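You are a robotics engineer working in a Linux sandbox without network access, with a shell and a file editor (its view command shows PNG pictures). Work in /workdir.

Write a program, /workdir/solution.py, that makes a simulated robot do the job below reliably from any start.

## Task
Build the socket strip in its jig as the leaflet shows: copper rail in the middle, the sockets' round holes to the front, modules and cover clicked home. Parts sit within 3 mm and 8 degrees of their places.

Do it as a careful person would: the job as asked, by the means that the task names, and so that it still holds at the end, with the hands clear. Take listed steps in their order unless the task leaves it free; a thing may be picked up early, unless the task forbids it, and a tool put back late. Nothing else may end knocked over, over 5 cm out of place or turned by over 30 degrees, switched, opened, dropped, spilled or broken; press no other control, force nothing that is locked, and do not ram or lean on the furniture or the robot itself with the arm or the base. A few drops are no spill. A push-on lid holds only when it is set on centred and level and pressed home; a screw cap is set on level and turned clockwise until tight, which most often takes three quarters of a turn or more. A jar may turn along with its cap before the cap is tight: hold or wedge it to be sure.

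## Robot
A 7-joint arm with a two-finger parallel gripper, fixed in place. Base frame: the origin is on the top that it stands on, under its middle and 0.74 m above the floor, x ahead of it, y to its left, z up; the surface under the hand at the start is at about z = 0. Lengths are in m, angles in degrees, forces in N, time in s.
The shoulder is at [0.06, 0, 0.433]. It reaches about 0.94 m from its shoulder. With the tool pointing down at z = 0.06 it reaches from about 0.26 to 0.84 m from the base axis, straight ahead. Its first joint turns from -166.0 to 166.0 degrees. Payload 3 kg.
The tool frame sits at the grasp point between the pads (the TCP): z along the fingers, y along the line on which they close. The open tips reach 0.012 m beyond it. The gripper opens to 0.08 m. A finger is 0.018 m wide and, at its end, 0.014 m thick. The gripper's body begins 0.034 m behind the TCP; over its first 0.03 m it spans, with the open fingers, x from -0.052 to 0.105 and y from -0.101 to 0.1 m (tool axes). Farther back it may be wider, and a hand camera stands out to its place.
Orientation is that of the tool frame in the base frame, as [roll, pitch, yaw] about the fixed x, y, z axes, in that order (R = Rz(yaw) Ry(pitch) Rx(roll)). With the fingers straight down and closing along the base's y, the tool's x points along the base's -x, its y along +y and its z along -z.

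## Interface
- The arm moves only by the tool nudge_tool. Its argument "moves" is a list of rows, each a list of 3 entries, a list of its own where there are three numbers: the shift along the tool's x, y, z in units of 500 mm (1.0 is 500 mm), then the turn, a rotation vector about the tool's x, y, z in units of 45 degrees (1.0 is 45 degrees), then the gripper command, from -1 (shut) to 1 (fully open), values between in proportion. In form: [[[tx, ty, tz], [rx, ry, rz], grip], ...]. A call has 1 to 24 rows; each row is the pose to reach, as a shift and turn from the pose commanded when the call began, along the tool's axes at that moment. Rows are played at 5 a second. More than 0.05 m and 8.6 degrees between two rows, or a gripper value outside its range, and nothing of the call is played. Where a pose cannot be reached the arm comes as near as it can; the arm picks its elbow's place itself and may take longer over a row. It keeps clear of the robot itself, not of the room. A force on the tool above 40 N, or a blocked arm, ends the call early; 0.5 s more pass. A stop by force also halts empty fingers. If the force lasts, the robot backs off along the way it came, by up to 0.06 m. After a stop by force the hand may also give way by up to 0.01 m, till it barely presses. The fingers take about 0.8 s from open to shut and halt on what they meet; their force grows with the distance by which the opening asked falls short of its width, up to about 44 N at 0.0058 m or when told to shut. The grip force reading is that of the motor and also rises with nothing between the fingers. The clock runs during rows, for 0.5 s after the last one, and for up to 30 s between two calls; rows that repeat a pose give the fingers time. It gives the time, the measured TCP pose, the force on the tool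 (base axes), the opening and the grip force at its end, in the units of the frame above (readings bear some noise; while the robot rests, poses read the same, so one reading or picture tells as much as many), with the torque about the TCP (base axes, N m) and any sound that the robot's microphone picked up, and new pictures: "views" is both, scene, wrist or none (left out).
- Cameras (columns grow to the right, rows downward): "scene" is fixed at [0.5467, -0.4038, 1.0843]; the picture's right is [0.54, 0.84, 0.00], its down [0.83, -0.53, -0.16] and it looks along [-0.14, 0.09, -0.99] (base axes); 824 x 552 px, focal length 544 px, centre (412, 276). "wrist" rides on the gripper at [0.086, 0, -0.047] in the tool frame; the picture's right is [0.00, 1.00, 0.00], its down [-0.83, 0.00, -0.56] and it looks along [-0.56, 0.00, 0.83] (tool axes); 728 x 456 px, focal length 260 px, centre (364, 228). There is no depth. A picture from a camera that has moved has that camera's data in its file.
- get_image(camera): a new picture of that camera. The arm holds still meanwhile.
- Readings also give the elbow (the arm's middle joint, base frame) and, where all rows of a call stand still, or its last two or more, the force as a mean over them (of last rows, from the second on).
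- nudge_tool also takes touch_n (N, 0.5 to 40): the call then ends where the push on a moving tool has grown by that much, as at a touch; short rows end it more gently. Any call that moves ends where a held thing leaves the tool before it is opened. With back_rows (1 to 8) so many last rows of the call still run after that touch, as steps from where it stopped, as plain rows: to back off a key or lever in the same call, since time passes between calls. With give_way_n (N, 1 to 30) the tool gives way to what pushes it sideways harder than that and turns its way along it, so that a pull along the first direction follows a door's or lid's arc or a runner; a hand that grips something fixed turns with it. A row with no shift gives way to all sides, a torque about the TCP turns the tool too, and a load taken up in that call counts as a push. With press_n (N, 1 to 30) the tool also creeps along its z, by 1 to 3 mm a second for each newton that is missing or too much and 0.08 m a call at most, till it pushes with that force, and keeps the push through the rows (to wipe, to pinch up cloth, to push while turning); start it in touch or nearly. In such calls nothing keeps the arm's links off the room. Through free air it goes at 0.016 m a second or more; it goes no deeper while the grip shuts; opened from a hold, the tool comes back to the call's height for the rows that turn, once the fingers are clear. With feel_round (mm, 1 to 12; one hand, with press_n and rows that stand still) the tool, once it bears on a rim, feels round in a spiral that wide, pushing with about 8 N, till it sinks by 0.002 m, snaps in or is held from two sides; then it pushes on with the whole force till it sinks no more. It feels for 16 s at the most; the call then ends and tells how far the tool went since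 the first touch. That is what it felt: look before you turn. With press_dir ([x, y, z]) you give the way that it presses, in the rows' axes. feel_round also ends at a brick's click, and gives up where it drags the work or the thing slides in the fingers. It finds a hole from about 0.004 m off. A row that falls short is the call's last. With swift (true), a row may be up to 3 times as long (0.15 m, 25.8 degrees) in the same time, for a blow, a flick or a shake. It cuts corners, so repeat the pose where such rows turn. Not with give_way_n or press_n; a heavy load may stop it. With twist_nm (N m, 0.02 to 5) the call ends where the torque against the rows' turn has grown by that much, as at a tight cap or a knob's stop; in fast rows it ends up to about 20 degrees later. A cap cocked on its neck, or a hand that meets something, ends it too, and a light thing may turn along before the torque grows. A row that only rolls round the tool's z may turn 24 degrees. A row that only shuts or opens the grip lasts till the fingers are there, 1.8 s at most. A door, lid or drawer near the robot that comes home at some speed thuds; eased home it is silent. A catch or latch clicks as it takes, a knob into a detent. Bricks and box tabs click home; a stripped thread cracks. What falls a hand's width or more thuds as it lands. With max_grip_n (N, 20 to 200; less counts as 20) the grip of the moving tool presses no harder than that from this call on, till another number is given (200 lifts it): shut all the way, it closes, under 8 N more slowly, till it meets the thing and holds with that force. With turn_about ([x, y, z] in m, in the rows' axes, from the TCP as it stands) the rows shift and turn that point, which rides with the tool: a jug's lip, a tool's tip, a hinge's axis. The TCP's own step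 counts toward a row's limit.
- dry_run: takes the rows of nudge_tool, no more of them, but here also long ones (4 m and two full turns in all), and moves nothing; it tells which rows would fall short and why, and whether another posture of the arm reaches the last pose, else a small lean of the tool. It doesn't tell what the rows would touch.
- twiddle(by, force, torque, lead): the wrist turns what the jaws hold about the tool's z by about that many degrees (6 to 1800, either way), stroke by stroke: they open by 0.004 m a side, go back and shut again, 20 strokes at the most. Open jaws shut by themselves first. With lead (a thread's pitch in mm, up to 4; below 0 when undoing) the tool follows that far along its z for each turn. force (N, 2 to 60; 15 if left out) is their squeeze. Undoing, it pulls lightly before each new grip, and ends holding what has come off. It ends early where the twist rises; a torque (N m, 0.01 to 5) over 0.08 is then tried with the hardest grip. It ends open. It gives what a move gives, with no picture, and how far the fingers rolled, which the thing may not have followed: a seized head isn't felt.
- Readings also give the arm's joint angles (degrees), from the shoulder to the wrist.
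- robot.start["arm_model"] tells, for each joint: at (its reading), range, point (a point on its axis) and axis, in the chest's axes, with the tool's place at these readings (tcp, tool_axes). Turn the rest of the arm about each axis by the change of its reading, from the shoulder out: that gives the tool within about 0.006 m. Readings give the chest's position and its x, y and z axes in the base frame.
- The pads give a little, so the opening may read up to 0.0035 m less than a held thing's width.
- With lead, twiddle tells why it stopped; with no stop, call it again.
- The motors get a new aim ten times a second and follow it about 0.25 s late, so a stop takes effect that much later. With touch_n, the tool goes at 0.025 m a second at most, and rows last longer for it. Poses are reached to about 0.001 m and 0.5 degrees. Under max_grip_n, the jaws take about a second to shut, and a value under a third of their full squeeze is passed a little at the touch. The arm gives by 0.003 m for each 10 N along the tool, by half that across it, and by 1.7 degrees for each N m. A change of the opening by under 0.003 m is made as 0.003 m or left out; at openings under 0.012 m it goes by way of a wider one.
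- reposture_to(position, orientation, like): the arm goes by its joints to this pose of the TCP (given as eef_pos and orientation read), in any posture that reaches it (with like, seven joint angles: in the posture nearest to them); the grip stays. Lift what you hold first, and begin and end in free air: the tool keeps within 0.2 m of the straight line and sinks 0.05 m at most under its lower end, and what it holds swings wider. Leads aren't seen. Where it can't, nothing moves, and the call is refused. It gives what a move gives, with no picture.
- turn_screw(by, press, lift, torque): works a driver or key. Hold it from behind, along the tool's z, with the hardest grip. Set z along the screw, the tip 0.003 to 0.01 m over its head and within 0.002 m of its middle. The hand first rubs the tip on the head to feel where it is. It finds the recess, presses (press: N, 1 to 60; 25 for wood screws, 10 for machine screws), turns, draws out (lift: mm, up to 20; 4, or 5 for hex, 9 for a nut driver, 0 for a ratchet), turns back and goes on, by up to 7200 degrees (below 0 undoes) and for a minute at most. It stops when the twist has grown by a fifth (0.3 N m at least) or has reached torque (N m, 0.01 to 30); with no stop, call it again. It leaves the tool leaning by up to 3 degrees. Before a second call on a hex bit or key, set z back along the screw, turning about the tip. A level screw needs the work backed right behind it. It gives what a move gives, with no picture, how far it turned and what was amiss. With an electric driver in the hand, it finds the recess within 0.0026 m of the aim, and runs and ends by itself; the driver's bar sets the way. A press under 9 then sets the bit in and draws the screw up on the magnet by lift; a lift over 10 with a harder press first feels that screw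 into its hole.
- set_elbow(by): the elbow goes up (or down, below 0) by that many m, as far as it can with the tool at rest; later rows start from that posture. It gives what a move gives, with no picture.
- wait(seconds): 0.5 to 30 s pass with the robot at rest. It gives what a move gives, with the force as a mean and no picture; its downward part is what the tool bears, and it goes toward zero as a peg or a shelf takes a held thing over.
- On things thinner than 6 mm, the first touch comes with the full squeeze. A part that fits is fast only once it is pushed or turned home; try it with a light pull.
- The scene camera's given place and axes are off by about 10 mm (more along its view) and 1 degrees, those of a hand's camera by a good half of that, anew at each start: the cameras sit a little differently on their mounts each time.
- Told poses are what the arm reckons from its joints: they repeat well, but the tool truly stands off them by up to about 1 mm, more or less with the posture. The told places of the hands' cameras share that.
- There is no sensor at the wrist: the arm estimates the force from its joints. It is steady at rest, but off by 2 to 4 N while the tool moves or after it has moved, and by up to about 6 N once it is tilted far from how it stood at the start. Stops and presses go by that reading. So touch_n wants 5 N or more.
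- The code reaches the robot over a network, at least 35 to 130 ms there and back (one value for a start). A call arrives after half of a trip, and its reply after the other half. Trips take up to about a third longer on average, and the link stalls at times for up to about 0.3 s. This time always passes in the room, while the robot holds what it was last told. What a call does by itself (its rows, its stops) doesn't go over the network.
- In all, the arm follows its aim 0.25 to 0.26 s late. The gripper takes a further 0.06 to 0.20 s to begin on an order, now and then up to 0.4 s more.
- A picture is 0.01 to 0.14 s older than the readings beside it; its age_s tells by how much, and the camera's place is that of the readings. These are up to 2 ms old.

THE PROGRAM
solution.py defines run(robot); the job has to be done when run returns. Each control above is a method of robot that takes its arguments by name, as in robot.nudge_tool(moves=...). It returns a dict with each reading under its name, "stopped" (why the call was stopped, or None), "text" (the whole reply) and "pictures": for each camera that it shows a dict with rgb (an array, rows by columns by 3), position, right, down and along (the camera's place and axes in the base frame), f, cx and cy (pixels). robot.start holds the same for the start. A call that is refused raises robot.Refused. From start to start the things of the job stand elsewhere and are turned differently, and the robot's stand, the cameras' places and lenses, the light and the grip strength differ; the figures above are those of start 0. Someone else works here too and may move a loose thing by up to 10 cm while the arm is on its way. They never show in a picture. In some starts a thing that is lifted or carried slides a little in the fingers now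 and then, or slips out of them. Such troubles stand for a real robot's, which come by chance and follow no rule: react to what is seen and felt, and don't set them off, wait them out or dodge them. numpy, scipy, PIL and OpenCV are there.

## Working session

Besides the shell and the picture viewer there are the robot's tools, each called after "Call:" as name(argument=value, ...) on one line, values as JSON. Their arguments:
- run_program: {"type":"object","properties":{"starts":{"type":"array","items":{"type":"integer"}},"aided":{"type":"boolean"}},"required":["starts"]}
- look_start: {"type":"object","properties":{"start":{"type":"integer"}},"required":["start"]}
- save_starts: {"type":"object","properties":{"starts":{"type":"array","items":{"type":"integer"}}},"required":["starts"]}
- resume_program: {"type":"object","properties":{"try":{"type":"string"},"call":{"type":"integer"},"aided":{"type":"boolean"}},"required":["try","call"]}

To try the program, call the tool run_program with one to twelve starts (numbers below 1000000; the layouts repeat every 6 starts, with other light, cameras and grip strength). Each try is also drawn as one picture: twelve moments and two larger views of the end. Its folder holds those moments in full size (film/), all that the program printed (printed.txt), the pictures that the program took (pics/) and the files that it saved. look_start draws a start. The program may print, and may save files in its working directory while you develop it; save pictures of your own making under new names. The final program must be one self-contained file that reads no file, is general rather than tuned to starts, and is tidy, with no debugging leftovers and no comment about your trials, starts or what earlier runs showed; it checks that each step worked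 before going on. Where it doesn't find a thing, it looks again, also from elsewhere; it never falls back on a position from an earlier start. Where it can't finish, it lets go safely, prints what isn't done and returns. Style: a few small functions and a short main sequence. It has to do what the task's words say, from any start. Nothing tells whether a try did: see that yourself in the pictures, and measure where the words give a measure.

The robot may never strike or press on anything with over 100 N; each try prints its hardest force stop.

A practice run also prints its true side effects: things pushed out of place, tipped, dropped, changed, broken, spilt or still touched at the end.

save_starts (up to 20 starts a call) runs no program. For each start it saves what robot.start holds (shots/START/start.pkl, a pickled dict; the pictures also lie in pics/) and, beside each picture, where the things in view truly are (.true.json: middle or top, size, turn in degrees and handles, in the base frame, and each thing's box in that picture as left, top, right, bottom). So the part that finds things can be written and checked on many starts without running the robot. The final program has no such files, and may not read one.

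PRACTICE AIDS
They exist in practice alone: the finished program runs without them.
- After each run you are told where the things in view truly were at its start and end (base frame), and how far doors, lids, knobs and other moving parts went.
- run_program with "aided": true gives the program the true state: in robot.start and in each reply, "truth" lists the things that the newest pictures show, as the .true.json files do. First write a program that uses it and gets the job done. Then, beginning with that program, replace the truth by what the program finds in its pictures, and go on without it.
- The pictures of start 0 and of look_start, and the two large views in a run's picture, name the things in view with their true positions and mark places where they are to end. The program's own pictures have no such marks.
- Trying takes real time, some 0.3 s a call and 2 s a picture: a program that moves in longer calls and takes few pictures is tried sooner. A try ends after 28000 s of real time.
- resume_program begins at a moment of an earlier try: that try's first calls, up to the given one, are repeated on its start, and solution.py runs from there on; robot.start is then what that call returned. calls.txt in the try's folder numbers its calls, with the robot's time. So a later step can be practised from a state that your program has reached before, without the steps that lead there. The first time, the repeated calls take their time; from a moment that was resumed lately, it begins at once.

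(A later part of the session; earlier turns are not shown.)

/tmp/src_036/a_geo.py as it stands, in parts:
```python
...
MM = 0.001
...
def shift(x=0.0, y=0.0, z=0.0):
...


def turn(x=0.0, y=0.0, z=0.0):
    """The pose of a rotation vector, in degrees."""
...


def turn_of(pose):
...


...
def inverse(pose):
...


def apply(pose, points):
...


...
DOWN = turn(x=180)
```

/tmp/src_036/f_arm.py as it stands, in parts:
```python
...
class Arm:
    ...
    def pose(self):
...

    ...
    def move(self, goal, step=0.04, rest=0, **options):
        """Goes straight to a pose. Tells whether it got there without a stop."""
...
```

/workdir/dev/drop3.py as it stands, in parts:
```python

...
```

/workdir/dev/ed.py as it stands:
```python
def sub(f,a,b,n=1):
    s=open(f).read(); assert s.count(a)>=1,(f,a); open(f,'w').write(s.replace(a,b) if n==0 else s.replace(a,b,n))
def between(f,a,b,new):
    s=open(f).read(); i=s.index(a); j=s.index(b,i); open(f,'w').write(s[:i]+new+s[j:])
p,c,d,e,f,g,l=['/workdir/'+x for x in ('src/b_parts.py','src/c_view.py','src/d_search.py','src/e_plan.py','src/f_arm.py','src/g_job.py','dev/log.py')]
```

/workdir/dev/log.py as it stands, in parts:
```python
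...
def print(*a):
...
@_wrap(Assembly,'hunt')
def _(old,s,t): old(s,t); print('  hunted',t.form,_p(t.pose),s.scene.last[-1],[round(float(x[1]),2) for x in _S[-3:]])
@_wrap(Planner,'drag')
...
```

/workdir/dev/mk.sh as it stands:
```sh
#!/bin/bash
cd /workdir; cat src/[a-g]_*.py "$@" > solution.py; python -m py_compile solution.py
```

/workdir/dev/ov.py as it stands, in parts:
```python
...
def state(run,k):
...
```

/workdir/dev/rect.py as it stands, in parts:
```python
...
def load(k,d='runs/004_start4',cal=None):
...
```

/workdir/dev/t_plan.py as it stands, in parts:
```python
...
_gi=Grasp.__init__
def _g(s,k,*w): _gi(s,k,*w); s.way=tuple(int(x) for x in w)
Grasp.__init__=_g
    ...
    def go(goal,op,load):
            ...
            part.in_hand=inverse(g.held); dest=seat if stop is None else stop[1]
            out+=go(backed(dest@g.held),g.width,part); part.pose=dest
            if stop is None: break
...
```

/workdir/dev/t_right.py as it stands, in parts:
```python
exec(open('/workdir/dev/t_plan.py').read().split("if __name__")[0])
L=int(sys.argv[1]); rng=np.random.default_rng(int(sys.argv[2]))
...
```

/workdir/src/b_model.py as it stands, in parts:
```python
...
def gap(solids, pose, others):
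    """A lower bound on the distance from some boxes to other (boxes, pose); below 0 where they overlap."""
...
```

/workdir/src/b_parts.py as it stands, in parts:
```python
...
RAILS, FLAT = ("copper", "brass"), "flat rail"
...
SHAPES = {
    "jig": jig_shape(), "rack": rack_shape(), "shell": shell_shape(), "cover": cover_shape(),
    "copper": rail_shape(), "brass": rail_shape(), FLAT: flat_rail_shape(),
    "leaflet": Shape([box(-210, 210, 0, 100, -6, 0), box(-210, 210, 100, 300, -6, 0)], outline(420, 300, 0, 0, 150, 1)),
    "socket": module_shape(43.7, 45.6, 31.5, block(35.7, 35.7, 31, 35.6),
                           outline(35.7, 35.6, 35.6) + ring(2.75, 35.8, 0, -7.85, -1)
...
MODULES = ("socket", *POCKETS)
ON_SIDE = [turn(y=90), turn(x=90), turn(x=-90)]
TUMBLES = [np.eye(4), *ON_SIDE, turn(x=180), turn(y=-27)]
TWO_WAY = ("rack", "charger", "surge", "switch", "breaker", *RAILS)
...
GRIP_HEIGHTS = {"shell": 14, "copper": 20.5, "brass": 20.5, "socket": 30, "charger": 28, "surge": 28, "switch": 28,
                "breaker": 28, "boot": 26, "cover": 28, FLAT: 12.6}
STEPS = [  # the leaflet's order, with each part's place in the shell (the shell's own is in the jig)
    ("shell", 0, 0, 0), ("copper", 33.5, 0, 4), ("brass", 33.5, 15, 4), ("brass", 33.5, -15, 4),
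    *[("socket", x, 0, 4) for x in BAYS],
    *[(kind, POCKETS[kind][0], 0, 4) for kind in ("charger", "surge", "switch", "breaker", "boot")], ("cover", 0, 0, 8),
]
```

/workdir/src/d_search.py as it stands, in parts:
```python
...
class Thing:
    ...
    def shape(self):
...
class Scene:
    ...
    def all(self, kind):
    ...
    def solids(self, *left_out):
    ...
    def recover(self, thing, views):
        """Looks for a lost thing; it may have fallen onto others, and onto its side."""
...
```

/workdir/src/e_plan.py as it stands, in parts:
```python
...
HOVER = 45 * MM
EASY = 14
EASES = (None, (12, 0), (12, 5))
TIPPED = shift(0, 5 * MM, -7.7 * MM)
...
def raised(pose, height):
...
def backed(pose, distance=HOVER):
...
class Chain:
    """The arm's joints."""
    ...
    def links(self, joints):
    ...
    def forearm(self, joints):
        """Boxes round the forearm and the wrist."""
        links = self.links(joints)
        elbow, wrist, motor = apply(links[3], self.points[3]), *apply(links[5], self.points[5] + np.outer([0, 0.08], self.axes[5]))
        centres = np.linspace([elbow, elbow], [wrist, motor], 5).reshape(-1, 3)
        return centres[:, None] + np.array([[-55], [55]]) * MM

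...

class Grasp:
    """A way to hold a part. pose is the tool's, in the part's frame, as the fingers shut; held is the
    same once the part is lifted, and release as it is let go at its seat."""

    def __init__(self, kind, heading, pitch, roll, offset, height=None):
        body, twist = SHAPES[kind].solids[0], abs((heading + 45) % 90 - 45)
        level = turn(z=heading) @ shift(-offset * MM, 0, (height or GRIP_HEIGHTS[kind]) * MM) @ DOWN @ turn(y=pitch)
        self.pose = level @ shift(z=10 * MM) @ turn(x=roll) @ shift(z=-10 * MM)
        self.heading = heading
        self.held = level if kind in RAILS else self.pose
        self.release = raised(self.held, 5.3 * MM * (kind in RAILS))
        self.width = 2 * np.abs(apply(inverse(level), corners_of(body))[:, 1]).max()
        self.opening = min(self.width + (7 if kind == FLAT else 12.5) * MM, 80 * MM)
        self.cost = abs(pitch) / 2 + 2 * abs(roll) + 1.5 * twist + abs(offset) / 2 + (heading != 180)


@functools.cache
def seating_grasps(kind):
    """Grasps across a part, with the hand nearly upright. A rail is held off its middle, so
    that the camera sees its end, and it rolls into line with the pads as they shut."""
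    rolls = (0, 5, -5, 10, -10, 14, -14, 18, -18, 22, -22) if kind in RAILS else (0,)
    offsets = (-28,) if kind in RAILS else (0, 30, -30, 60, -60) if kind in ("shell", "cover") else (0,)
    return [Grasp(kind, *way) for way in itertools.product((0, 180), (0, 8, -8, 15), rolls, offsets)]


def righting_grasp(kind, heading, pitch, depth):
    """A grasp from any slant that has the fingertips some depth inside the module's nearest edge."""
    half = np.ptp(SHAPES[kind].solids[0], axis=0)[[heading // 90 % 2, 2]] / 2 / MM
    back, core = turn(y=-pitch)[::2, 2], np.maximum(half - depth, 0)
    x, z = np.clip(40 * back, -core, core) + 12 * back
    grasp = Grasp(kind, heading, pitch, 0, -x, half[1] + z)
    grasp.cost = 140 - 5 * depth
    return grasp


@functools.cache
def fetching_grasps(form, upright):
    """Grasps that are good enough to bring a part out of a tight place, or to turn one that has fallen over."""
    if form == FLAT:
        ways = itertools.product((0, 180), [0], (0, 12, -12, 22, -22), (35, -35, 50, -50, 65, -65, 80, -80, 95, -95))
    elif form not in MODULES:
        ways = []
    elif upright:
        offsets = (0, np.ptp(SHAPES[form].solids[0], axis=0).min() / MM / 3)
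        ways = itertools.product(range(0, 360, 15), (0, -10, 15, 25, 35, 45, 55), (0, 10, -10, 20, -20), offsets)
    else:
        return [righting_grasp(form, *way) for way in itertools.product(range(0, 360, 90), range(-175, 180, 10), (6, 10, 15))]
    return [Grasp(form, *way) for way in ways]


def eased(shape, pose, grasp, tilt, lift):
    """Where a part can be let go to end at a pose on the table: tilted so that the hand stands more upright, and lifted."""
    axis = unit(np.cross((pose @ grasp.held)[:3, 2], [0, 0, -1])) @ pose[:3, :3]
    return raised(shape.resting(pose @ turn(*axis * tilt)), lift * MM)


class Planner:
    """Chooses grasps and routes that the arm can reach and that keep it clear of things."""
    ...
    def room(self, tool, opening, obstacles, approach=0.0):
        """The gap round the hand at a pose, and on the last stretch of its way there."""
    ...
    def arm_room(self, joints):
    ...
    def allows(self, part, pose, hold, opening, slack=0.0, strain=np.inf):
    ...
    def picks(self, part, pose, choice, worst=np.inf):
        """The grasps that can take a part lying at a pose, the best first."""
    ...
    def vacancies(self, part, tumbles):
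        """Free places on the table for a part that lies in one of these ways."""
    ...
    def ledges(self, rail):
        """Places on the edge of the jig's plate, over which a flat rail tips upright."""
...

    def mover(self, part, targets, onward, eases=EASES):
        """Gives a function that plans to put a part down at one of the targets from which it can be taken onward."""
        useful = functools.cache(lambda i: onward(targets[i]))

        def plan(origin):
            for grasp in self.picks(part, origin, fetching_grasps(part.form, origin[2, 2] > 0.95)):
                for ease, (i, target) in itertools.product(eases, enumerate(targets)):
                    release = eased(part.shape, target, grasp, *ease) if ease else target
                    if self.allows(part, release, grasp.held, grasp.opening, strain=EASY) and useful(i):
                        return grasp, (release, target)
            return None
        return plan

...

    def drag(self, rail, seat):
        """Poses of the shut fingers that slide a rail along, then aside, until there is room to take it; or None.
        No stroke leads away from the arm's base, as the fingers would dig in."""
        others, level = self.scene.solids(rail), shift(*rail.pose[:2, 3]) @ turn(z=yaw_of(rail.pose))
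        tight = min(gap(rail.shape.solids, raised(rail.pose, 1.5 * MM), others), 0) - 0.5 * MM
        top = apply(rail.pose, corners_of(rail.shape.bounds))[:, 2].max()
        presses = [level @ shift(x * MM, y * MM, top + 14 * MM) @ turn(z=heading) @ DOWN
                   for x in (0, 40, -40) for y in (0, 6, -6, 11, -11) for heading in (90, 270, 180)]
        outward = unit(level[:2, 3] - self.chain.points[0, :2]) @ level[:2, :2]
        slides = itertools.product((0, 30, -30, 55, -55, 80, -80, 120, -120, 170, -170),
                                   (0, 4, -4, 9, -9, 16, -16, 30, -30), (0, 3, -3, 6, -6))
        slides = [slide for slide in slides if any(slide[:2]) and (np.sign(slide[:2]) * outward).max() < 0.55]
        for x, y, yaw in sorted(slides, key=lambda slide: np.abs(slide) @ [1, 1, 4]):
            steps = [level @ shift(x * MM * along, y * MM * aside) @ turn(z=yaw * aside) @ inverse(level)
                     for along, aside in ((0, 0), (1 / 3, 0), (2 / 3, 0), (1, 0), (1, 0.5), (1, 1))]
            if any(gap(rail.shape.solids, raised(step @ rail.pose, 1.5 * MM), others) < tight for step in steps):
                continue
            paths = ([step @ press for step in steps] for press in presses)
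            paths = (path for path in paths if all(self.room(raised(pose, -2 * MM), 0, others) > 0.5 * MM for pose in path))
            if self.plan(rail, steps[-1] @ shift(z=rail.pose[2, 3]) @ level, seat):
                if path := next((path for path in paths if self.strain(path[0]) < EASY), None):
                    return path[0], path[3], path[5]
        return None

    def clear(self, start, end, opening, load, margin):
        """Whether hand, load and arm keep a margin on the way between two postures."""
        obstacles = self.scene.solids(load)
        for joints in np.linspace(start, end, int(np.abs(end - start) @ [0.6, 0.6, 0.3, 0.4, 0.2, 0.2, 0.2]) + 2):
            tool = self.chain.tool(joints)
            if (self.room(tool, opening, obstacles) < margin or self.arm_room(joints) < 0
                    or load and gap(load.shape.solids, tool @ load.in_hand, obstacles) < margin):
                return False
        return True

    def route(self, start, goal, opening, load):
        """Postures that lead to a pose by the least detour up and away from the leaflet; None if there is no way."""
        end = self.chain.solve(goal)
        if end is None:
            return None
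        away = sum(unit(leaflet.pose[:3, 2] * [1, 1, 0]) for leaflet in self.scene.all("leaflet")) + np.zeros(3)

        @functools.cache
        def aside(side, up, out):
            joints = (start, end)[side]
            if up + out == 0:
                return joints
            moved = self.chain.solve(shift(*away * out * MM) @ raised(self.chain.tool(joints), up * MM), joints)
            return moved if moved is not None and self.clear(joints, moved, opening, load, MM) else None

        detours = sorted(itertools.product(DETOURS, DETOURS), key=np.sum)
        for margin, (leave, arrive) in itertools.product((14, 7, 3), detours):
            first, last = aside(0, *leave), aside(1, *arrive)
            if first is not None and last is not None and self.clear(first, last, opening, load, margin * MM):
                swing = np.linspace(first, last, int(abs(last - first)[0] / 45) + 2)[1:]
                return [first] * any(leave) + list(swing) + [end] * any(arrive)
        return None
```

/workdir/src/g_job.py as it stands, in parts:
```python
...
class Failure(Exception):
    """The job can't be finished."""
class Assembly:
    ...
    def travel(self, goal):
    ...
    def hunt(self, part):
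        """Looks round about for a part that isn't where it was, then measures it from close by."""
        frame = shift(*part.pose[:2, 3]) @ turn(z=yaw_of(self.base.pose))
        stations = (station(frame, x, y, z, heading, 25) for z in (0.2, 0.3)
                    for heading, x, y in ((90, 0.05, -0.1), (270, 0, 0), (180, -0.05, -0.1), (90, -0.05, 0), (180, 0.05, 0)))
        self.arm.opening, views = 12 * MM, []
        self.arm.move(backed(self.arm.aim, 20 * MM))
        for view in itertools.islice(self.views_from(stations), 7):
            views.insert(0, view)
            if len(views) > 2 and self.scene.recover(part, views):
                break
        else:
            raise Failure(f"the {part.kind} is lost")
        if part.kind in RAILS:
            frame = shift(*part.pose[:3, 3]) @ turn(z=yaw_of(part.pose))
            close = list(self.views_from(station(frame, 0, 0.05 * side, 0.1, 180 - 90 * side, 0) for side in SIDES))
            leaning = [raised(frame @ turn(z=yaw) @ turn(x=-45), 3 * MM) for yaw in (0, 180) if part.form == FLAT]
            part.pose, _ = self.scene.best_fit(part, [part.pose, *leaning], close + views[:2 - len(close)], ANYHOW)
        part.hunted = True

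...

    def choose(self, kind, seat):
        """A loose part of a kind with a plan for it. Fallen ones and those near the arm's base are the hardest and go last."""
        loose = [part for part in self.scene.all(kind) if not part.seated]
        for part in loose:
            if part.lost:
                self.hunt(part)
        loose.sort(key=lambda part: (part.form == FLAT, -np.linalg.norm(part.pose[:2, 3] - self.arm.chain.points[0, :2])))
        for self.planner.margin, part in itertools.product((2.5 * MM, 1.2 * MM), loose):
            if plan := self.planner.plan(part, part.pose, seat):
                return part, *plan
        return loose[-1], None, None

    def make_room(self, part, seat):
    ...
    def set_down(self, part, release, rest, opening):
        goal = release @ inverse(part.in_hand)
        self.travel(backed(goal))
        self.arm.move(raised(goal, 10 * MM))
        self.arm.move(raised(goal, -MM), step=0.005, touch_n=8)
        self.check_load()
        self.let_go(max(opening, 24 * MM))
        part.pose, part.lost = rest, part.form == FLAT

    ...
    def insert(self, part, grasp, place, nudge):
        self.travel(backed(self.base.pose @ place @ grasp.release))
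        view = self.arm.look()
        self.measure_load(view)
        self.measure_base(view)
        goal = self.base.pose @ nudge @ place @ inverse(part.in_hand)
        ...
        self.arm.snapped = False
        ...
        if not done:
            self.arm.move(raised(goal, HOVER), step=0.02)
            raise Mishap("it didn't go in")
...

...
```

View /tmp/a.png

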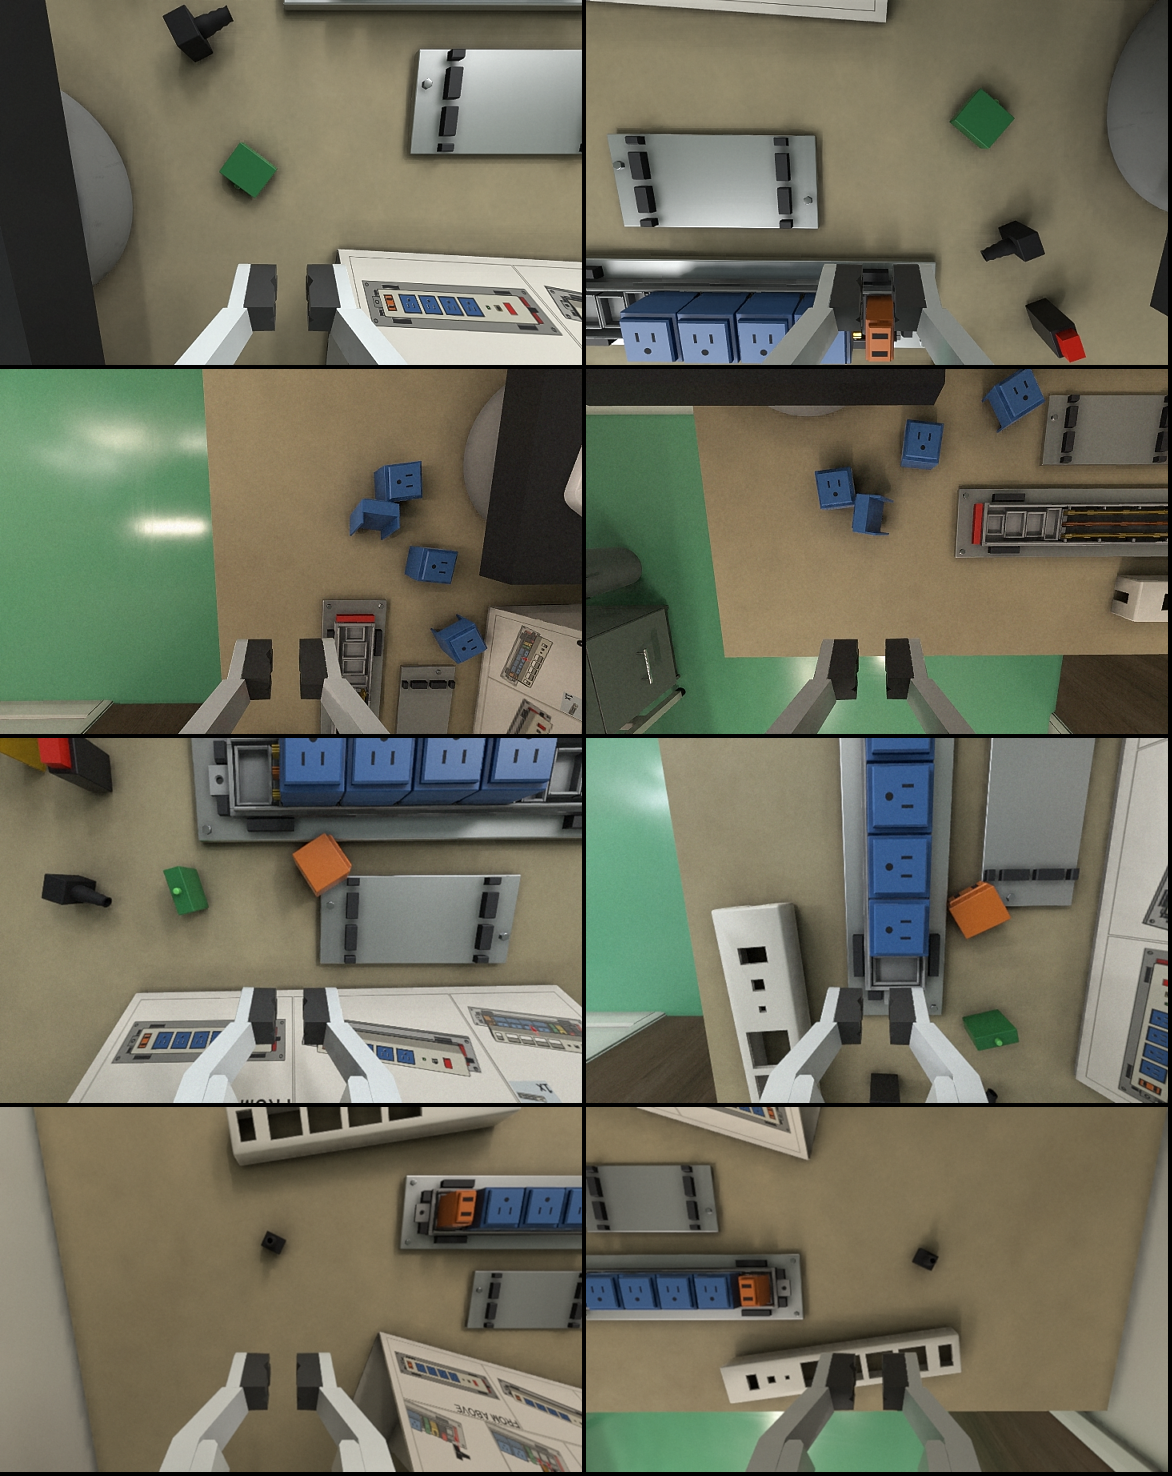

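```bash
cd /workdir; sed -n 340,358p runs/037_start4/log.txt | cut -c1-200; grep -n "513\.\|51[0-4]" runs/037_start4/calls.txt | head -8 | cut -c1-400; ls runs/037_start4 | head -5
```

```text
    swing [-64.  25.   7. 156.   0.   3.  34.] off 1.0 z87 t470 F[-1.2, 2.0, -0.1] w65.9 g0.0
    move grip [-0.  -0.   0.1  0.  -0.  -0. ] t471 F[-1.1, 2.0, -0.1] w69.0 g0.0
  look v39 bias [0.5 0.5 0.3]
  find socket [0.52] (261.6,-301.4,22.8) yaw -6.1 tilt 90.0 [ 0.   0.2 -0.3  0.3  0.  -0. ] 2s
    move settle [-0.2  0.2 -0.9 -0.   0.2  0. ] t475 F[-0.6, 2.3, 0.2] w57.7 g0.2
    move take [-0.4 -0.2 -0.7  0.2 -0.1  0. ] t477 F[0.0, -1.3, 2.5] w57.7 g0.0
    move grip [-0.4 -0.2 -0.6  0.2 -0.1  0. ] t479 F[-0.1, -1.3, 2.6] w45.6 g45.0
    move take [ 0.  -0.6 -0.8  0.2 -0.1  0. ] t480 F[-1.5, 0.5, -1.4] w45.6 g44.7
    swing [-65.  25.   7. 156.   0.   2.  39.] off 5.0 z86 t481 F[-2.4, 0.9, 0.6] w45.6 g45.3
    move set_down [ 0.  -0.9 -0.6 -0.2  0.1 -0.1] t482 F[-1.4, 0.5, 2.3] w45.6 g44.7
    move set_down [-0.8 -0.2 -2.9 -0.2  0.1 -0.1] t484 F[-1.3, 0.0, 2.5] w45.6 g45.1 stopped=stopped in row 3: the force on the tool changed by as much as was asked; the commanded pose now lies on the
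    move grip [-0.  -0.   0.1 -0.  -0.   0. ] t485 F[-1.3, 0.1, 1.9] w58.5 g0.0
    move let_go [ 1.  -0.1  0.9 -0.  -0.   0. ] t486 F[-2.8, 2.4, 0.5] w58.5 g0.1
  plan socket (261.7,-300.7,21.9) yaw -9.4 tilt 90.0 (0, 75, 0, 23, 24) via (261.7,-300.7,9.5) yaw 82.7 tilt 12.0 2.5 8s
    swing [-23.  31. -16. 164.  12. -23.  49.] off 0.0 z89 t496 F[-2.0, 1.0, 0.4] w58.5 g0.2
    move grip [ 0.  -0.   0.1  0.   0.  -0. ] t497 F[-1.9, 1.0, 0.3] w68.6 g0.1
  look v40 bias [0.3 0.6 0.5]
  find socket [0.53] (261.6,-301.8,21.9) yaw -7.8 tilt 90.0 [ 0.  -0.  -1.1 -0.5 -0.  -0. ] 2s
    move settle [ 0.3 -1.  -0.3 -0.1  0.1  0.1] t500 F[-0.1, 1.5, 0.0] w58.5 g0.0
262:262 511.0 s reposture_to
263:263 512.7 s reposture_to
264:264 514.9 s reposture_to
510:510 992.8 s nudge_tool
511:511 994.1 s nudge_tool
512:512 999.4 s reposture_to
513:513 1000.8 s nudge_tool
514:514 1000.9 s get_image
calls.txt
film
film.png
log.txt
pics
```

```bash
cd /workdir; python - <<'E'
exec(open('/workdir/dev/ed.py').read())
sub(p,'''ON_SIDE = [turn(y=90), turn(x=90), turn(x=-90)]
TUMBLES = [np.eye(4), *ON_SIDE, turn(x=180), turn(y=-27)]''','''WITH_BUTTON = ("switch", "breaker")
LIES = [np.eye(4), turn(y=90), turn(x=90), turn(x=-90), turn(y=-90)]  # upright, or on a side
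TUMBLES = [*LIES[:4], turn(x=180), turn(y=-27)]''')
between(e,'class Grasp:','        self.pose = level','''class Grasp:
    """A way to hold a part. pose is the tool's, in the part's frame, as the fingers shut; held is the
    same once the part is lifted, and release as it is let go at its seat."""

    def __init__(self, kind, heading, pitch, roll, offset, origin=None):
        body, twist = SHAPES[kind].solids[0], abs((heading + 45) % 90 - 45)
        origin = shift(z=GRIP_HEIGHTS[kind] * MM) if origin is None else origin
        level = origin @ turn(z=heading) @ shift(-offset * MM) @ DOWN @ turn(y=pitch)
''')
between(e,'def righting_grasp','def eased','''@functools.cache
def righting_grasps(kind):
    """Grasps from any slant, for a module that has fallen over; the fingertips are some depth inside its nearest edge."""
    grasps = []
    for heading, pitch, depth in itertools.product(range(0, 360, 90), range(-175, 180, 10), (6, 10, 15)):
        half = np.ptp(SHAPES[kind].solids[0], axis=0)[[heading // 90 % 2, 2]] / 2 / MM
        back, core = turn(y=-pitch)[::2, 2], np.maximum(half - depth, 0)
        x, z = np.clip(40 * back, -core, core) + 12 * back
        grasps.append(Grasp(kind, heading, pitch, 0, -x, shift(z=(half[1] + z) * MM)))
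        grasps[-1].cost = 140 - 5 * depth
    return grasps


@functools.cache
def flat_grasps():
    ways = itertools.product((0, 180), [0], (0, 12, -12, 22, -22), (35, -35, 50, -50, 65, -65, 80, -80, 95, -95))
    return [Grasp(FLAT, *way) for way in ways]


@functools.cache
def fetching_grasps(kind, lie):
    """Grasps that are good enough to bring a module out of a tight place as it lies. None squeezes a button."""
    body, origins = SHAPES[kind].solids[0], [None]
    if lie:
        half = np.abs(LIES[lie][2, :3]) @ np.ptp(body, axis=0) / 2
        heights = np.unique(np.maximum(half - 3 * MM, np.array([13, 16, 19]) * MM - half))
        origins = [shift(*body.mean(axis=0)) @ inverse(LIES[lie]) @ shift(z=height) for height in heights]
    offsets = (0, np.ptp(body, axis=0).min() / MM / 3)
    ways = itertools.product(range(0, 360, 15), (0, -10, 15, 25, 35, 45, 55), (0, 10, -10, 20, -20), offsets, origins)
    grasps = [Grasp(kind, *way) for way in ways]
    return [grasp for grasp in grasps if kind not in WITH_BUTTON or abs(grasp.pose[2, 1]) < 0.55]


''')
between(e,'    def mover(','    def drag(','''    def mover(self, part, grasps, targets, onward, eases=EASES):
        """Gives a function that plans to put a part down at one of the targets from which it can be taken onward."""
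        useful = functools.cache(lambda i: onward(targets[i]))

        def plan(origin):
            for grasp in self.picks(part, origin, grasps):
                for ease, (i, target) in itertools.product(eases, enumerate(targets)):
                    release = eased(part.shape, target, grasp, *ease) if ease else target
                    if self.allows(part, release, grasp.held, grasp.opening, strain=EASY) and useful(i):
                        return grasp, (release, target)
            return None
        return plan

    def plan(self, part, origin, seat):
        """A grasp for a part lying at origin. If that grasp can't seat it, also a stopover: the poses in
        which the part is let go and comes to rest, to be taken anew. None where it can't be taken."""
        seats = functools.cache(lambda grasp: self.allows(part, seat, grasp.release, grasp.opening, strain=EASY))

        def direct(pose):
            grasps = self.picks(part, pose, seating_grasps(part.kind), EASY)
            return next(((grasp, None) for grasp in grasps if seats(grasp)), None)

        if part.form == FLAT:
            tip = self.mover(part, flat_grasps(), self.ledges(part), lambda pose: direct(pose @ TIPPED), [None])
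            return tip(origin) or self.mover(part, flat_grasps(), self.vacancies(part, LIES[:1]), direct)(origin)
        plan = direct(origin)
        return plan if plan or part.kind not in MODULES else self.detour(part, origin, direct)

    def detour(self, part, origin, direct):
        """The first move for a module that can't go straight to its seat: stood up, carried out as it lies, or rolled over."""
        stand = self.mover(part, righting_grasps(part.kind), self.vacancies(part, LIES[:1]), direct)
        carries = [self.mover(part, fetching_grasps(part.kind, i), self.vacancies(part, [lie]), stand if i else direct)
                   for i, lie in enumerate(LIES) if lie[2, :3] @ origin[2, :3] > 0.7]
        roll = self.mover(part, righting_grasps(part.kind), self.vacancies(part, LIES[1:4]), stand)
        moves = carries if origin[2, 2] > 0.95 else [stand, *carries, roll]
        return next(filter(None, (move(origin) for move in moves)), None)

''')
between(e,'    def clear(','    def route(','''    def leeway(self, joints, opening, load, margin):
        """How much room there is to spare round the arm, and beyond a margin round the hand and its load."""
        tool, obstacles = self.chain.tool(joints), self.scene.solids(load)
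        carried = gap(load.shape.solids, tool @ load.in_hand, obstacles) if load else np.inf
        return min(self.arm_room(joints), self.room(tool, opening, obstacles) - margin, carried - margin)

    def clear(self, start, end, opening, load, margin, least=0.0):
        """Whether there is some least leeway all the way between two postures."""
        path = np.linspace(start, end, int(np.abs(end - start) @ [0.6, 0.6, 0.3, 0.4, 0.2, 0.2, 0.2]) + 2)
        return all(self.leeway(joints, opening, load, margin) >= least for joints in path)

''')
sub(e,'''        @functools.cache
        def aside(''','''        tight = min(0, self.leeway(start, opening, load, 2 * MM)), 0

        @functools.cache
        def aside(''')
sub(e,"self.clear(joints, moved, opening, load, MM) else","self.clear(joints, moved, opening, load, MM, tight[side]) else")
sub(e,'''np.zeros(3)

        tight''','''np.zeros(3)
        tight''')
sub(e,'''        elbow, wrist, motor = apply(links[3], self.points[3]), *apply(links[5], self.points[5] + np.outer([0, 0.08], self.axes[5]))
''','''        elbow = apply(links[3], self.points[3])
        wrist, motor = apply(links[5], [self.points[5], self.points[5] + 80 * MM * self.axes[5]])
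''')
sub(g,'''        goal = release @ inverse(part.in_hand)
        self.travel(backed(goal))''','''        goal = release @ inverse(part.in_hand)
        self.travel(raised(backed(goal, HOVER / 2), HOVER * (1 + goal[2, 2] / 2)))''')
sub(g,'''        else:
            raise Failure(f"the {part.kind} is lost")
        if part.kind in RAILS:''','''        if part.kind in RAILS and not part.lost:''')
sub(g,"        part.hunted = True","        part.hunted = not part.lost")
between(g,'    def choose(','        for self.planner.margin','''    def choose(self, kind, seat):
        """A loose part of a kind with a plan for it. A fallen one may be in the way and goes first;
        flat rails and parts near the arm's base are the hardest and go last."""
        for part in self.scene.all(kind):
            if part.lost:
                self.hunt(part)
        loose = [part for part in self.scene.all(kind) if not (part.seated or part.lost)]
        if not loose:
            raise Failure(f"the {kind} is lost")
        shoulder = self.arm.chain.points[0, :2]
        loose.sort(key=lambda part: (part.form == FLAT, not part.hunted, -np.linalg.norm(part.pose[:2, 3] - shoulder)))
''')
sub(l,"s.way=tuple(int(x) for x in w)","s.way=tuple(int(x) for x in w[:4])")
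sub('/workdir/dev/t_plan.py',"s.way=tuple(int(x) for x in w)","s.way=tuple(int(x) for x in w[:4])")
sub('/workdir/dev/t_plan.py',"out+=go(backed(dest@g.held),g.width,part)","G=dest@g.held; out+=go(backed(G) if stop is None else raised(backed(G, HOVER / 2), HOVER * (1 + G[2, 2] / 2)),g.width,part)")
sub(l,"s.scene.last[-1],[round","t.lost,[round")
E
dev/mk.sh
cat > dev/t_case.py <<'E'
exec(open('/workdir/dev/ov.py').read())
import time
_gi=Grasp.__init__
def _g(s,k,*w): _gi(s,k,*w); s.way=tuple(int(x) for x in w[:4])
Grasp.__init__=_g
for run in sys.argv[1:]:
    ks=sorted(int(f[-7:-4]) for f in glob.glob(f'/workdir/runs/{run}/v*.pkl'))[-3:]
    S=[state(run,k) for k in ks]; sc=S[0][1]; t=[t for t in sc.things if t.lost][0]
    sc.vacant=pickle.load(open(f'/workdir/runs/{run}/v{ks[0]:03d}.pkl','rb'))['vacant']
    sc.recover(t,[v for v,_ in S][::-1]); pl=Planner(Chain(pickle.load(open(f'/workdir/runs/{run}/start.pkl','rb'))),sc)
    seat=sc.all('shell')[0].pose@shift(*np.array([s[1:] for s in STEPS if s[0]==t.kind][0])*MM); out=run+' '+t.kind; t0=time.time()
    for n in range(5):
        for pl.margin in (2.5*MM,1.2*MM):
            plan=pl.plan(t,t.pose,seat)
            if plan: break
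        if not plan: out+=' NOPLAN'; break
        g,stop=plan; out+=f' {g.way}'
        if stop is None: break
        rel,rest=stop; out+=f'[lean{np.degrees(np.arccos(-(t.pose@g.pose)[2,2])):.0f}>{np.degrees(np.arccos(-(rel@g.held)[2,2])):.0f} ease{np.linalg.norm(turn_of(inverse(rel)@rest)):.0f} up{rest[2,2]:.0f} {time.time()-t0:.0f}s]'
        t.pose=rest
    print(out,flush=True)
E
(timeout 570 python dev/t_case.py 037_start1 037_start3 > /tmp/p1.txt 2>&1 &  timeout 570 python dev/t_case.py 037_start4 036_start37 > /tmp/p2.txt 2>&1; wait); cat /tmp/p1.txt /tmp/p2.txt | cut -c1-220
```

```text
037_start1 surge (285, -10, 0, 0)[lean9>10 ease0 up0 29s] (180, 75, 0, 12)[lean15>63 ease12 up1 37s] (0, 0, 0, 0)
037_start3 charger (75, -10, 0, 7)[lean3>10 ease0 up-0 10s] (0, -45, 0, -8)[lean45>33 ease12 up1 15s] (180, 0, 0, 0)
037_start4 boot (0, -10, 0, 0)[lean11>10 ease0 up0 20s] (180, 65, 0, 10)[lean25>53 ease12 up1 24s] (180, 0, 0, 0)
036_start37 surge (0, 75, 0, 12)[lean17>63 ease12 up1 5s] (180, 0, 0, 0)
```

```bash
cd /workdir; python - <<'E'
exec(open('/workdir/dev/ed.py').read())
sub(g,"raised(backed(goal, HOVER / 2), HOVER * (1 + goal[2, 2] / 2))","raised(goal, HOVER)")
sub('/workdir/dev/t_plan.py',"raised(backed(G, HOVER / 2), HOVER * (1 + G[2, 2] / 2))","raised(G, HOVER)")
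E
(timeout 550 python dev/t_plan.py 0 1 2 > /tmp/p1.txt 2>&1 &  timeout 550 python dev/t_plan.py 3 4 5 > /tmp/p2.txt 2>&1; wait); cat /tmp/p1.txt /tmp/p2.txt | grep "via\|NO\|^L\|rror" | cut -c1-200; dev/mk.sh dev/log.py dev/drop3.py
```

```text
L 0
   socket  (90, 45, 0, 0) gap6.2 ^3/8[-75  32   1 149   1  43   1]^1/7 via yaw -3 (180, 0, 0, 0) gap6.2 ^3/9^2/11 6s
   charger  (270, 0, 0, 0) gap6.2 ^1/7[  0  36   0 132   0  12 -94]^4/9 via yaw -3 (180, 0, 0, 0) gap6.2 ^1/7^2/11 6s
   boot  (195, -10, 0, 0) gap6.2 ^2/10[ -9  58   7  88   4  29 -59]^3/12 via yaw -3 (180, 0, 0, 0) gap6.2 ^1/7^2/10 7s
L 1
   charger  (270, 0, 0, 0) gap6.2 ^1/7[-99  29   0 154   3  -3  60]^2/9 via yaw 91 (180, 0, 0, 0) gap6.2 ^1/7^2/13 6s
   surge  (0, 25, 0, 4) gap6.2 ^1/7[-87  25  -6 161  -3  19  -6]^3/9 via yaw -179 (0, 0, 0, 0) gap6.2 ^1/7^2/11 8s
   switch  (0, 25, 0, 0) gap6.2 ^2/9[-64  25  12 164   3  15  11]^2/11 via yaw -179 (0, 0, 0, 0) gap6.2 ^1/7^1/9 7s
   breaker  (90, 0, 0, 0) gap6.2 ^2/9[-47  28   0 162   0 -10 -17]^2/12 via yaw 91 (180, 0, 0, 0) gap6.2 ^1/7^2/11 6s
   boot  (0, 45, 0, 0) gap6.2 ^2/14[-66  33  -1 149  -1  43  -1]^2/14 via yaw 1 (180, 0, 0, 0) gap6.2 ^2/12^2/10 8s
L 2
   socket  (90, 15, 0, 0) gap6.2 ^2/7[-89  25  10 164   1   6  15]^1/7 via yaw 2 (180, 0, 0, 0) gap6.2 ^1/7^1/9 7s
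   socket  (90, 25, 0, 0) gap6.2 ^1/7[-55  26  17 163   5  15  16]^1/7 via yaw 2 (180, 0, 0, 0) gap6.2 ^1/7^2/11 6s
   socket  (90, 35, 0, 0) gap6.2 ^2/7[-84  28  -6 156  -4  31  -4]^1/7 via yaw 2 (180, 0, 0, 0) gap6.2 ^2/9^2/11 5s
   socket  (90, 55, 0, 0) gap6.1 ^4/11[-91  38  10 147   9  50   7]^1/7 via yaw 2 (180, 0, 0, 0) gap6.2 ^2/12^2/11 5s
   breaker  (90, 0, 0, 0) gap6.2 ^2/10[-23  69   0  61   0  49  49]^4/9 via yaw 2 (180, 0, 0, 0) gap6.2 ^1/7^2/10 6s
L 3
   socket  (90, 35, 0, 0) gap2.9 ^4/11[-69  32  30 165  21  16  17]^2/9 via yaw 3 (180, 0, 0, 0) gap6.2 ^2/9^2/11 9s
   socket  (180, 45, 0, 10) gap6.2 ^2/11[  1  32 -14 157  -9  35  -8]^2/8 via yaw 3 (180, 0, 0, 0) gap6.2 ^3/10^2/11 7s
L 4
   socket  (180, 25, 0, 0) gap6.2 ^1/7[ -3  25 -10 163  -4  17  -9]^1/8 via yaw -7 (180, 0, 0, 0) gap6.2 ^1/7^1/9 7s
   socket  (90, 25, 0, 0) gap6.2 ^2/7[-82  26  18 165  23  13   9]^1/7 via yaw -7 (180, 0, 0, 0) gap6.2 ^1/7^2/11 7s
   socket  (90, 35, 0, 0) gap6.2 ^1/7[-70  28 -10 157  -7  30  -7]^1/7 via yaw -7 (180, 0, 0, 0) gap6.2 ^1/7^2/11 7s
   socket  (180, 45, 0, 10) gap5.9 ^3/11[ 27  31 -12 160  -7  34  -7]^3/8 via yaw -7 (180, 0, 0, 0) gap6.2 ^3/9^2/11 7s
   charger  (270, 0, 0, 0) gap6.2 ^1/7[ -8  45   0 110   0  24 -74]^4/12 via yaw -7 (180, 0, 0, 0) gap6.2 ^1/7^2/11 7s
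L 5
   socket  (90, 15, 0, 0) gap6.2 ^1/7[-62  24  -5 165   0   6  -7]^1/7 via yaw 8 (180, 0, 0, 0) gap6.2 ^1/7^1/9 6s
   socket  (90, 25, 0, 10) gap6.2 ^2/7[-124   25   12  162    5   18   11]^2/7 via yaw 8 (180, 0, 0, 0) gap6.2 ^1/7^2/11 5s
   socket  (90, 55, 0, 0) gap6.1 ^3/11[-81  39  15 146  13  49  10]^2/8 via yaw 8 (180, 0, 0, 0) gap6.2 ^3/12^2/11 6s
   socket  (0, 0, 20, 0) gap3.7 ^4/13[ -63   32    4  171  -54   -7 -193]^3/15 via yaw 8 (180, 0, 0, 0) gap6.2 ^1/7^2/11 8s
   charger  (270, 0, 0, 0) gap6.2 ^1/7[ -12   42    0  118    0   20 -115]^4/9 via yaw 8 (180, 0, 0, 0) gap6.2 ^1/7^2/10 6s
```

Call:
run_program(starts=[12,13,14,15,16,17], aided=true)

```text
start 12: the program ran to its end; ended at 954 s after 529 calls; force stops 0; side effects: none; picture: runs/038_start12/film.png
truly, at the start (base frame, m): bottom shell middle [0.293, -0.337, 0.007], turned -3.0 degrees; brass rail middle [0.452, -0.079, 0.013], turned 0.0 degrees; copper rail middle [0.45, -0.05, 0.013], turned 0.0 degrees; brass rail middle [0.44, -0.109, 0.013], turned 0.0 degrees; cord boot middle [0.761, -0.023, 0.014], turned 35.0 degrees; socket module middle [0.2, -0.252, 0.018], turned 13.0 degrees; socket module middle [0.05, -0.295, 0.018], turned -15.0 degrees; socket module middle [0.263, -0.102, 0.018], turned -14.0 degrees; socket module middle [0.117, -0.185, 0.018], turned 15.0 degrees; switch module middle [0.701, -0.204, 0.019], turned 0.0 degrees; breaker module middle [0.801, -0.166, 0.02], turned -24.0 degrees; charger module middle [0.561, -0.002, 0.018], turned 4.0 degrees; surge module middle [0.731, -0.147, 0.018], turned -11.0 degrees; strip cover middle [0.696, -0.313, 0.016], turned 6.0 degrees
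truly, at the end (base frame, m): bottom shell middle [0.458, -0.2, 0.015], turned 0.0 degrees; cord boot middle [0.284, -0.2, 0.027], turned -1.0 degrees; socket module middle [0.414, -0.2, 0.03], turned -1.0 degrees; socket module middle [0.46, -0.2, 0.03], turned 0.0 degrees; socket module middle [0.506, -0.2, 0.03], turned 0.0 degrees; socket module middle [0.552, -0.2, 0.03], turned 0.0 degrees; breaker module middle [0.35, -0.2, 0.032], turned 0.0 degrees; charger module middle [0.597, -0.2, 0.03], turned 0.0 degrees; surge module middle [0.373, -0.2, 0.03], turned 0.0 degrees; strip cover middle [0.45, -0.2, 0.032], turned 0.0 degrees; leaflet middle [0.543, 0.142, 0.133], turned 1.0 degrees
socket: the fingers are empty
charger: the fingers are empty
surge: the fingers are empty
switch: the fingers are empty
breaker: the fingers are empty
boot: the fingers are empty

start 13: the program ran to its end; ended at 1427 s after 636 calls; force stops 0; side effects: none; picture: runs/038_start13/film.png
truly, at the start (base frame, m): bottom shell middle [0.3, -0.685, 0.007], turned 91.0 degrees; brass rail middle [0.08, -0.45, 0.013], turned 90.0 degrees; copper rail middle [0.05, -0.45, 0.013], turned 90.0 degrees; brass rail middle [0.11, -0.45, 0.013], turned 90.0 degrees; cord boot middle [0.133, -0.191, 0.014], turned 115.0 degrees; socket module middle [0.179, -0.705, 0.018], turned 91.0 degrees; socket module middle [0.201, -0.776, 0.018], turned 92.0 degrees; socket module middle [0.043, -0.643, 0.018], turned 67.0 degrees; socket module middle [0.112, -0.792, 0.018], turned 72.0 degrees; switch module middle [0.212, -0.14, 0.019], turned 114.0 degrees; breaker module middle [0.278, -0.236, 0.02], turned 60.0 degrees; charger module middle [-0.004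, -0.37, 0.018], turned 107.0 degrees; surge module middle [0.03, -0.22, 0.018], turned 95.0 degrees; strip cover middle [0.343, -0.268, 0.016], turned 90.0 degrees
truly, at the end (base frame, m): bottom shell middle [0.2, -0.442, 0.015], turned 90.0 degrees; brass rail middle [0.215, -0.417, 0.019], turned 90.0 degrees; cord boot middle [0.286, -0.706, 0.011], turned 90.0 degrees; socket module middle [0.2, -0.395, 0.03], turned 90.0 degrees; socket module middle [0.2, -0.487, 0.03], turned 90.0 degrees; socket module middle [0.2, -0.348, 0.03], turned 90.0 degrees; socket module middle [0.2, -0.441, 0.03], turned 90.0 degrees; switch module middle [0.2, -0.577, 0.031], turned 90.0 degrees; breaker module middle [0.2, -0.55, 0.032], turned -90.0 degrees; charger module middle [0.2, -0.303, 0.03], turned 91.0 degrees; surge module middle [0.2, -0.527, 0.03], turned 90.0 degrees; strip cover middle [0.343, -0.268, 0.016], turned 90.0 degrees
brass: the fingers are empty
socket: the fingers are empty
charger: the fingers are empty
surge: the fingers are empty
switch: the fingers are empty
breaker: the fingers are empty
boot: the fingers are empty
boot: the fingers are empty
boot: the hand met something
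Stopped, as the boot can't be reached. Not put in: boot, cover.

start 14: the program ran to its end; ended at 1198 s after 617 calls; force stops 0; side effects: none; picture: runs/038_start14/film.png
truly, at the start (base frame, m): bottom shell middle [0.176, -0.364, 0.007], turned 2.0 degrees; brass rail middle [0.4, -0.13, 0.013], turned 0.0 degrees; copper rail middle [0.4, -0.1, 0.013], turned 0.0 degrees; brass rail middle [0.4, -0.16, 0.013], turned 0.0 degrees; cord boot middle [0.754, -0.121, 0.014], turned -6.0 degrees; socket module middle [0.13, -0.247, 0.018], turned -6.0 degrees; socket module middle [0.04, -0.205, 0.018], turned 8.0 degrees; socket module middle [0.256, -0.1, 0.018], turned 31.0 degrees; socket module middle [0.145, -0.152, 0.018], turned -6.0 degrees; switch module middle [0.684, -0.141, 0.019], turned 24.0 degrees; breaker module middle [0.759, -0.294, 0.02], turned 18.0 degrees; charger module middle [0.543, -0.143, 0.018], turned -8.0 degrees; surge module middle [0.658, -0.206, 0.018], turned -10.0 degrees; strip cover middle [0.609, -0.356, 0.016], turned 0.0 degrees; leaflet middle [0.421, 0.053, 0.133], turned 1.0 degrees
truly, at the end (base frame, m): bottom shell middle [0.409, -0.25, 0.015], turned 0.0 degrees; cord boot middle [0.235, -0.25, 0.026], turned 0.0 degrees; socket module middle [0.365, -0.25, 0.03], turned 0.0 degrees; socket module middle [0.457, -0.25, 0.03], turned 0.0 degrees; socket module middle [0.411, -0.25, 0.03], turned 0.0 degrees; socket module middle [0.503, -0.25, 0.03], turned 0.0 degrees; switch module middle [0.274, -0.25, 0.031], turned 0.0 degrees; breaker module middle [0.301, -0.25, 0.032], turned 0.0 degrees; charger module middle [0.548, -0.25, 0.03], turned 0.0 degrees; surge module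 middle [0.324, -0.25, 0.03], turned 0.0 degrees; strip cover middle [0.4, -0.25, 0.032], turned 0.0 degrees; leaflet middle [0.421, 0.053, 0.133], turned 1.0 degrees
socket: the fingers are empty
charger: the fingers are empty
surge: the fingers are empty
switch: the fingers are empty
breaker: the fingers are empty
boot: the fingers are empty

start 15: the program ran to its end; ended at 1056 s after 599 calls; force stops 0; side effects: none; picture: runs/038_start15/film.png
truly, at the start (base frame, m): bottom shell middle [0.299, -0.324, 0.007], turned 3.0 degrees; brass rail middle [0.45, -0.08, 0.013], turned 0.0 degrees; copper rail middle [0.45, -0.05, 0.013], turned 0.0 degrees; brass rail middle [0.45, -0.11, 0.013], turned 0.0 degrees; cord boot middle [0.753, -0.107, 0.014], turned -20.0 degrees; socket module middle [0.176, -0.239, 0.018], turned -9.0 degrees; socket module middle [0.057, -0.269, 0.018], turned 16.0 degrees; socket module middle [0.25, -0.034, 0.018], turned 13.0 degrees; switch module middle [0.736, -0.212, 0.019], turned -3.0 degrees; breaker module middle [0.788, -0.229, 0.02], turned -24.0 degrees; charger module middle [0.585, -0.096, 0.018], turned 35.0 degrees; surge module middle [0.659, -0.109, 0.018], turned 14.0 degrees; strip cover middle [0.704, -0.315, 0.016], turned 4.0 degrees
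truly, at the end (base frame, m): bottom shell middle [0.459, -0.199, 0.015], turned 0.0 degrees; cord boot middle [0.284, -0.199, 0.026], turned -1.0 degrees; socket module middle [0.461, -0.199, 0.03], turned 0.0 degrees; socket module middle [0.415, -0.199, 0.03], turned 0.0 degrees; socket module middle [0.507, -0.199, 0.03], turned 0.0 degrees; socket module middle [0.553, -0.199, 0.03], turned 0.0 degrees; switch module middle [0.324, -0.199, 0.031], turned 0.0 degrees; breaker module middle [0.351, -0.199, 0.032], turned 0.0 degrees; charger module middle [0.598, -0.2, 0.03], turned 0.0 degrees; surge module middle [0.374, -0.199, 0.03], turned 0.0 degrees; strip cover middle [0.45, -0.199, 0.032], turned 0.0 degrees; leaflet middle [0.514, 0.086, 0.133], turned 1.0 degrees
socket: the fingers are empty
charger: the fingers are empty
surge: the fingers are empty
switch: the fingers are empty
breaker: the fingers are empty
boot: the fingers are empty

start 16: the program ran to its end; ended at 1193 s after 651 calls; force stops 0; side effects: none; picture: runs/038_start16/film.png
truly, at the start (base frame, m): bottom shell middle [0.27, -0.302, 0.007], turned -7.0 degrees; brass rail middle [0.45, -0.08, 0.013], turned 0.0 degrees; copper rail middle [0.45, -0.05, 0.013], turned 0.0 degrees; brass rail middle [0.45, -0.11, 0.013], turned 0.0 degrees; cord boot middle [0.792, -0.144, 0.014], turned -26.0 degrees; socket module middle [0.188, -0.172, 0.018], turned -6.0 degrees; socket module middle [0.062, -0.205, 0.018], turned 24.0 degrees; socket module middle [0.263, -0.073, 0.018], turned 0.0 degrees; socket module middle [0.192, -0.013, 0.018], turned 29.0 degrees; switch module middle [0.718, -0.191, 0.019], turned 8.0 degrees; breaker module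 middle [0.719, -0.134, 0.02], turned 15.0 degrees; charger module middle [0.659, -0.081, 0.018], turned -24.0 degrees; surge module middle [0.726, -0.069, 0.018], turned -30.0 degrees; strip cover middle [0.706, -0.313, 0.016], turned 8.0 degrees
truly, at the end (base frame, m): bottom shell middle [0.459, -0.2, 0.015], turned 0.0 degrees; cord boot middle [0.284, -0.2, 0.026], turned 0.0 degrees; socket module middle [0.461, -0.2, 0.03], turned 0.0 degrees; socket module middle [0.507, -0.2, 0.03], turned 0.0 degrees; socket module middle [0.415, -0.2, 0.03], turned 0.0 degrees; socket module middle [0.553, -0.2, 0.03], turned 0.0 degrees; switch module middle [0.324, -0.2, 0.031], turned 0.0 degrees; breaker module middle [0.351, -0.2, 0.032], turned 0.0 degrees; charger module middle [0.598, -0.2, 0.03], turned 180.0 degrees; surge module middle [0.374, -0.2, 0.03], turned 0.0 degrees; strip cover middle [0.45, -0.2, 0.032], turned 0.0 degrees; leaflet middle [0.494, 0.119, 0.133], turned -16.0 degrees
socket: the fingers are empty
socket: it didn't go in
charger: the fingers are empty
surge: the fingers are empty
switch: the fingers are empty
!   refused it found no way there; nothing moved
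breaker: the fingers are empty
boot: the fingers are empty

start 17: the program ran to its end; ended at 1290 s after 671 calls; force stops 0; side effects: none; picture: runs/038_start17/film.png
truly, at the start (base frame, m): bottom shell middle [0.247, -0.371, 0.007], turned 8.0 degrees; brass rail middle [0.4, -0.13, 0.013], turned 0.0 degrees; copper rail middle [0.4, -0.1, 0.013], turned 0.0 degrees; brass rail middle [0.4, -0.16, 0.013], turned 0.0 degrees; cord boot middle [0.704, -0.178, 0.014], turned 43.0 degrees; socket module middle [0.147, -0.232, 0.018], turned 31.0 degrees; socket module middle [0.01, -0.209, 0.018], turned -38.0 degrees; socket module middle [0.225, -0.058, 0.018], turned 7.0 degrees; socket module middle [0.209, -0.126, 0.018], turned 2.0 degrees; switch module middle [0.654, -0.3, 0.019], turned 3.0 degrees; breaker module middle [0.701, -0.245, 0.02], turned 8.0 degrees; charger module middle [0.619, -0.114, 0.018], turned 13.0 degrees; surge module middle [0.623, -0.198, 0.018], turned -3.0 degrees; strip cover middle [0.633, -0.378, 0.016], turned 5.0 degrees; leaflet middle [0.477, 0.042, 0.133], turned 1.0 degrees
truly, at the end (base frame, m): bottom shell middle [0.408, -0.249, 0.015], turned 0.0 degrees; cord boot middle [0.234, -0.249, 0.027], turned 0.0 degrees; socket module middle [0.365, -0.249, 0.03], turned 0.0 degrees; socket module middle [0.411, -0.249, 0.03], turned 0.0 degrees; socket module middle [0.503, -0.249, 0.03], turned 0.0 degrees; socket module middle [0.457, -0.249, 0.03], turned 0.0 degrees; switch module middle [0.273, -0.249, 0.031], turned 0.0 degrees; breaker module middle [0.3, -0.249, 0.032], turned -180.0 degrees; charger module middle [0.547, -0.249, 0.03], turned 0.0 degrees; surge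 module middle [0.323, -0.249, 0.03], turned 0.0 degrees; strip cover middle [0.4, -0.249, 0.032], turned 0.0 degrees; leaflet middle [0.477, 0.042, 0.133], turned 1.0 degrees
socket: the fingers are empty
!   swing [-36.  25.  -0. 147.  -0.   8. -35.] off 4.0 z102 t349 F[-1.2, -0.6, 0.2] w0.0 g25.8 stopped=the held thing left the tool; the commanded pose is now the measured one
socket: the fingers are empty
!   refused it found no way there; nothing moved
!   refused it found no way there; nothing moved
!   refused it found no way there; nothing moved
!   refused it found no way there; nothing moved
charger: the fingers are empty
surge: the fingers are empty
switch: the fingers are empty
breaker: the fingers are empty
boot: the fingers are empty
```

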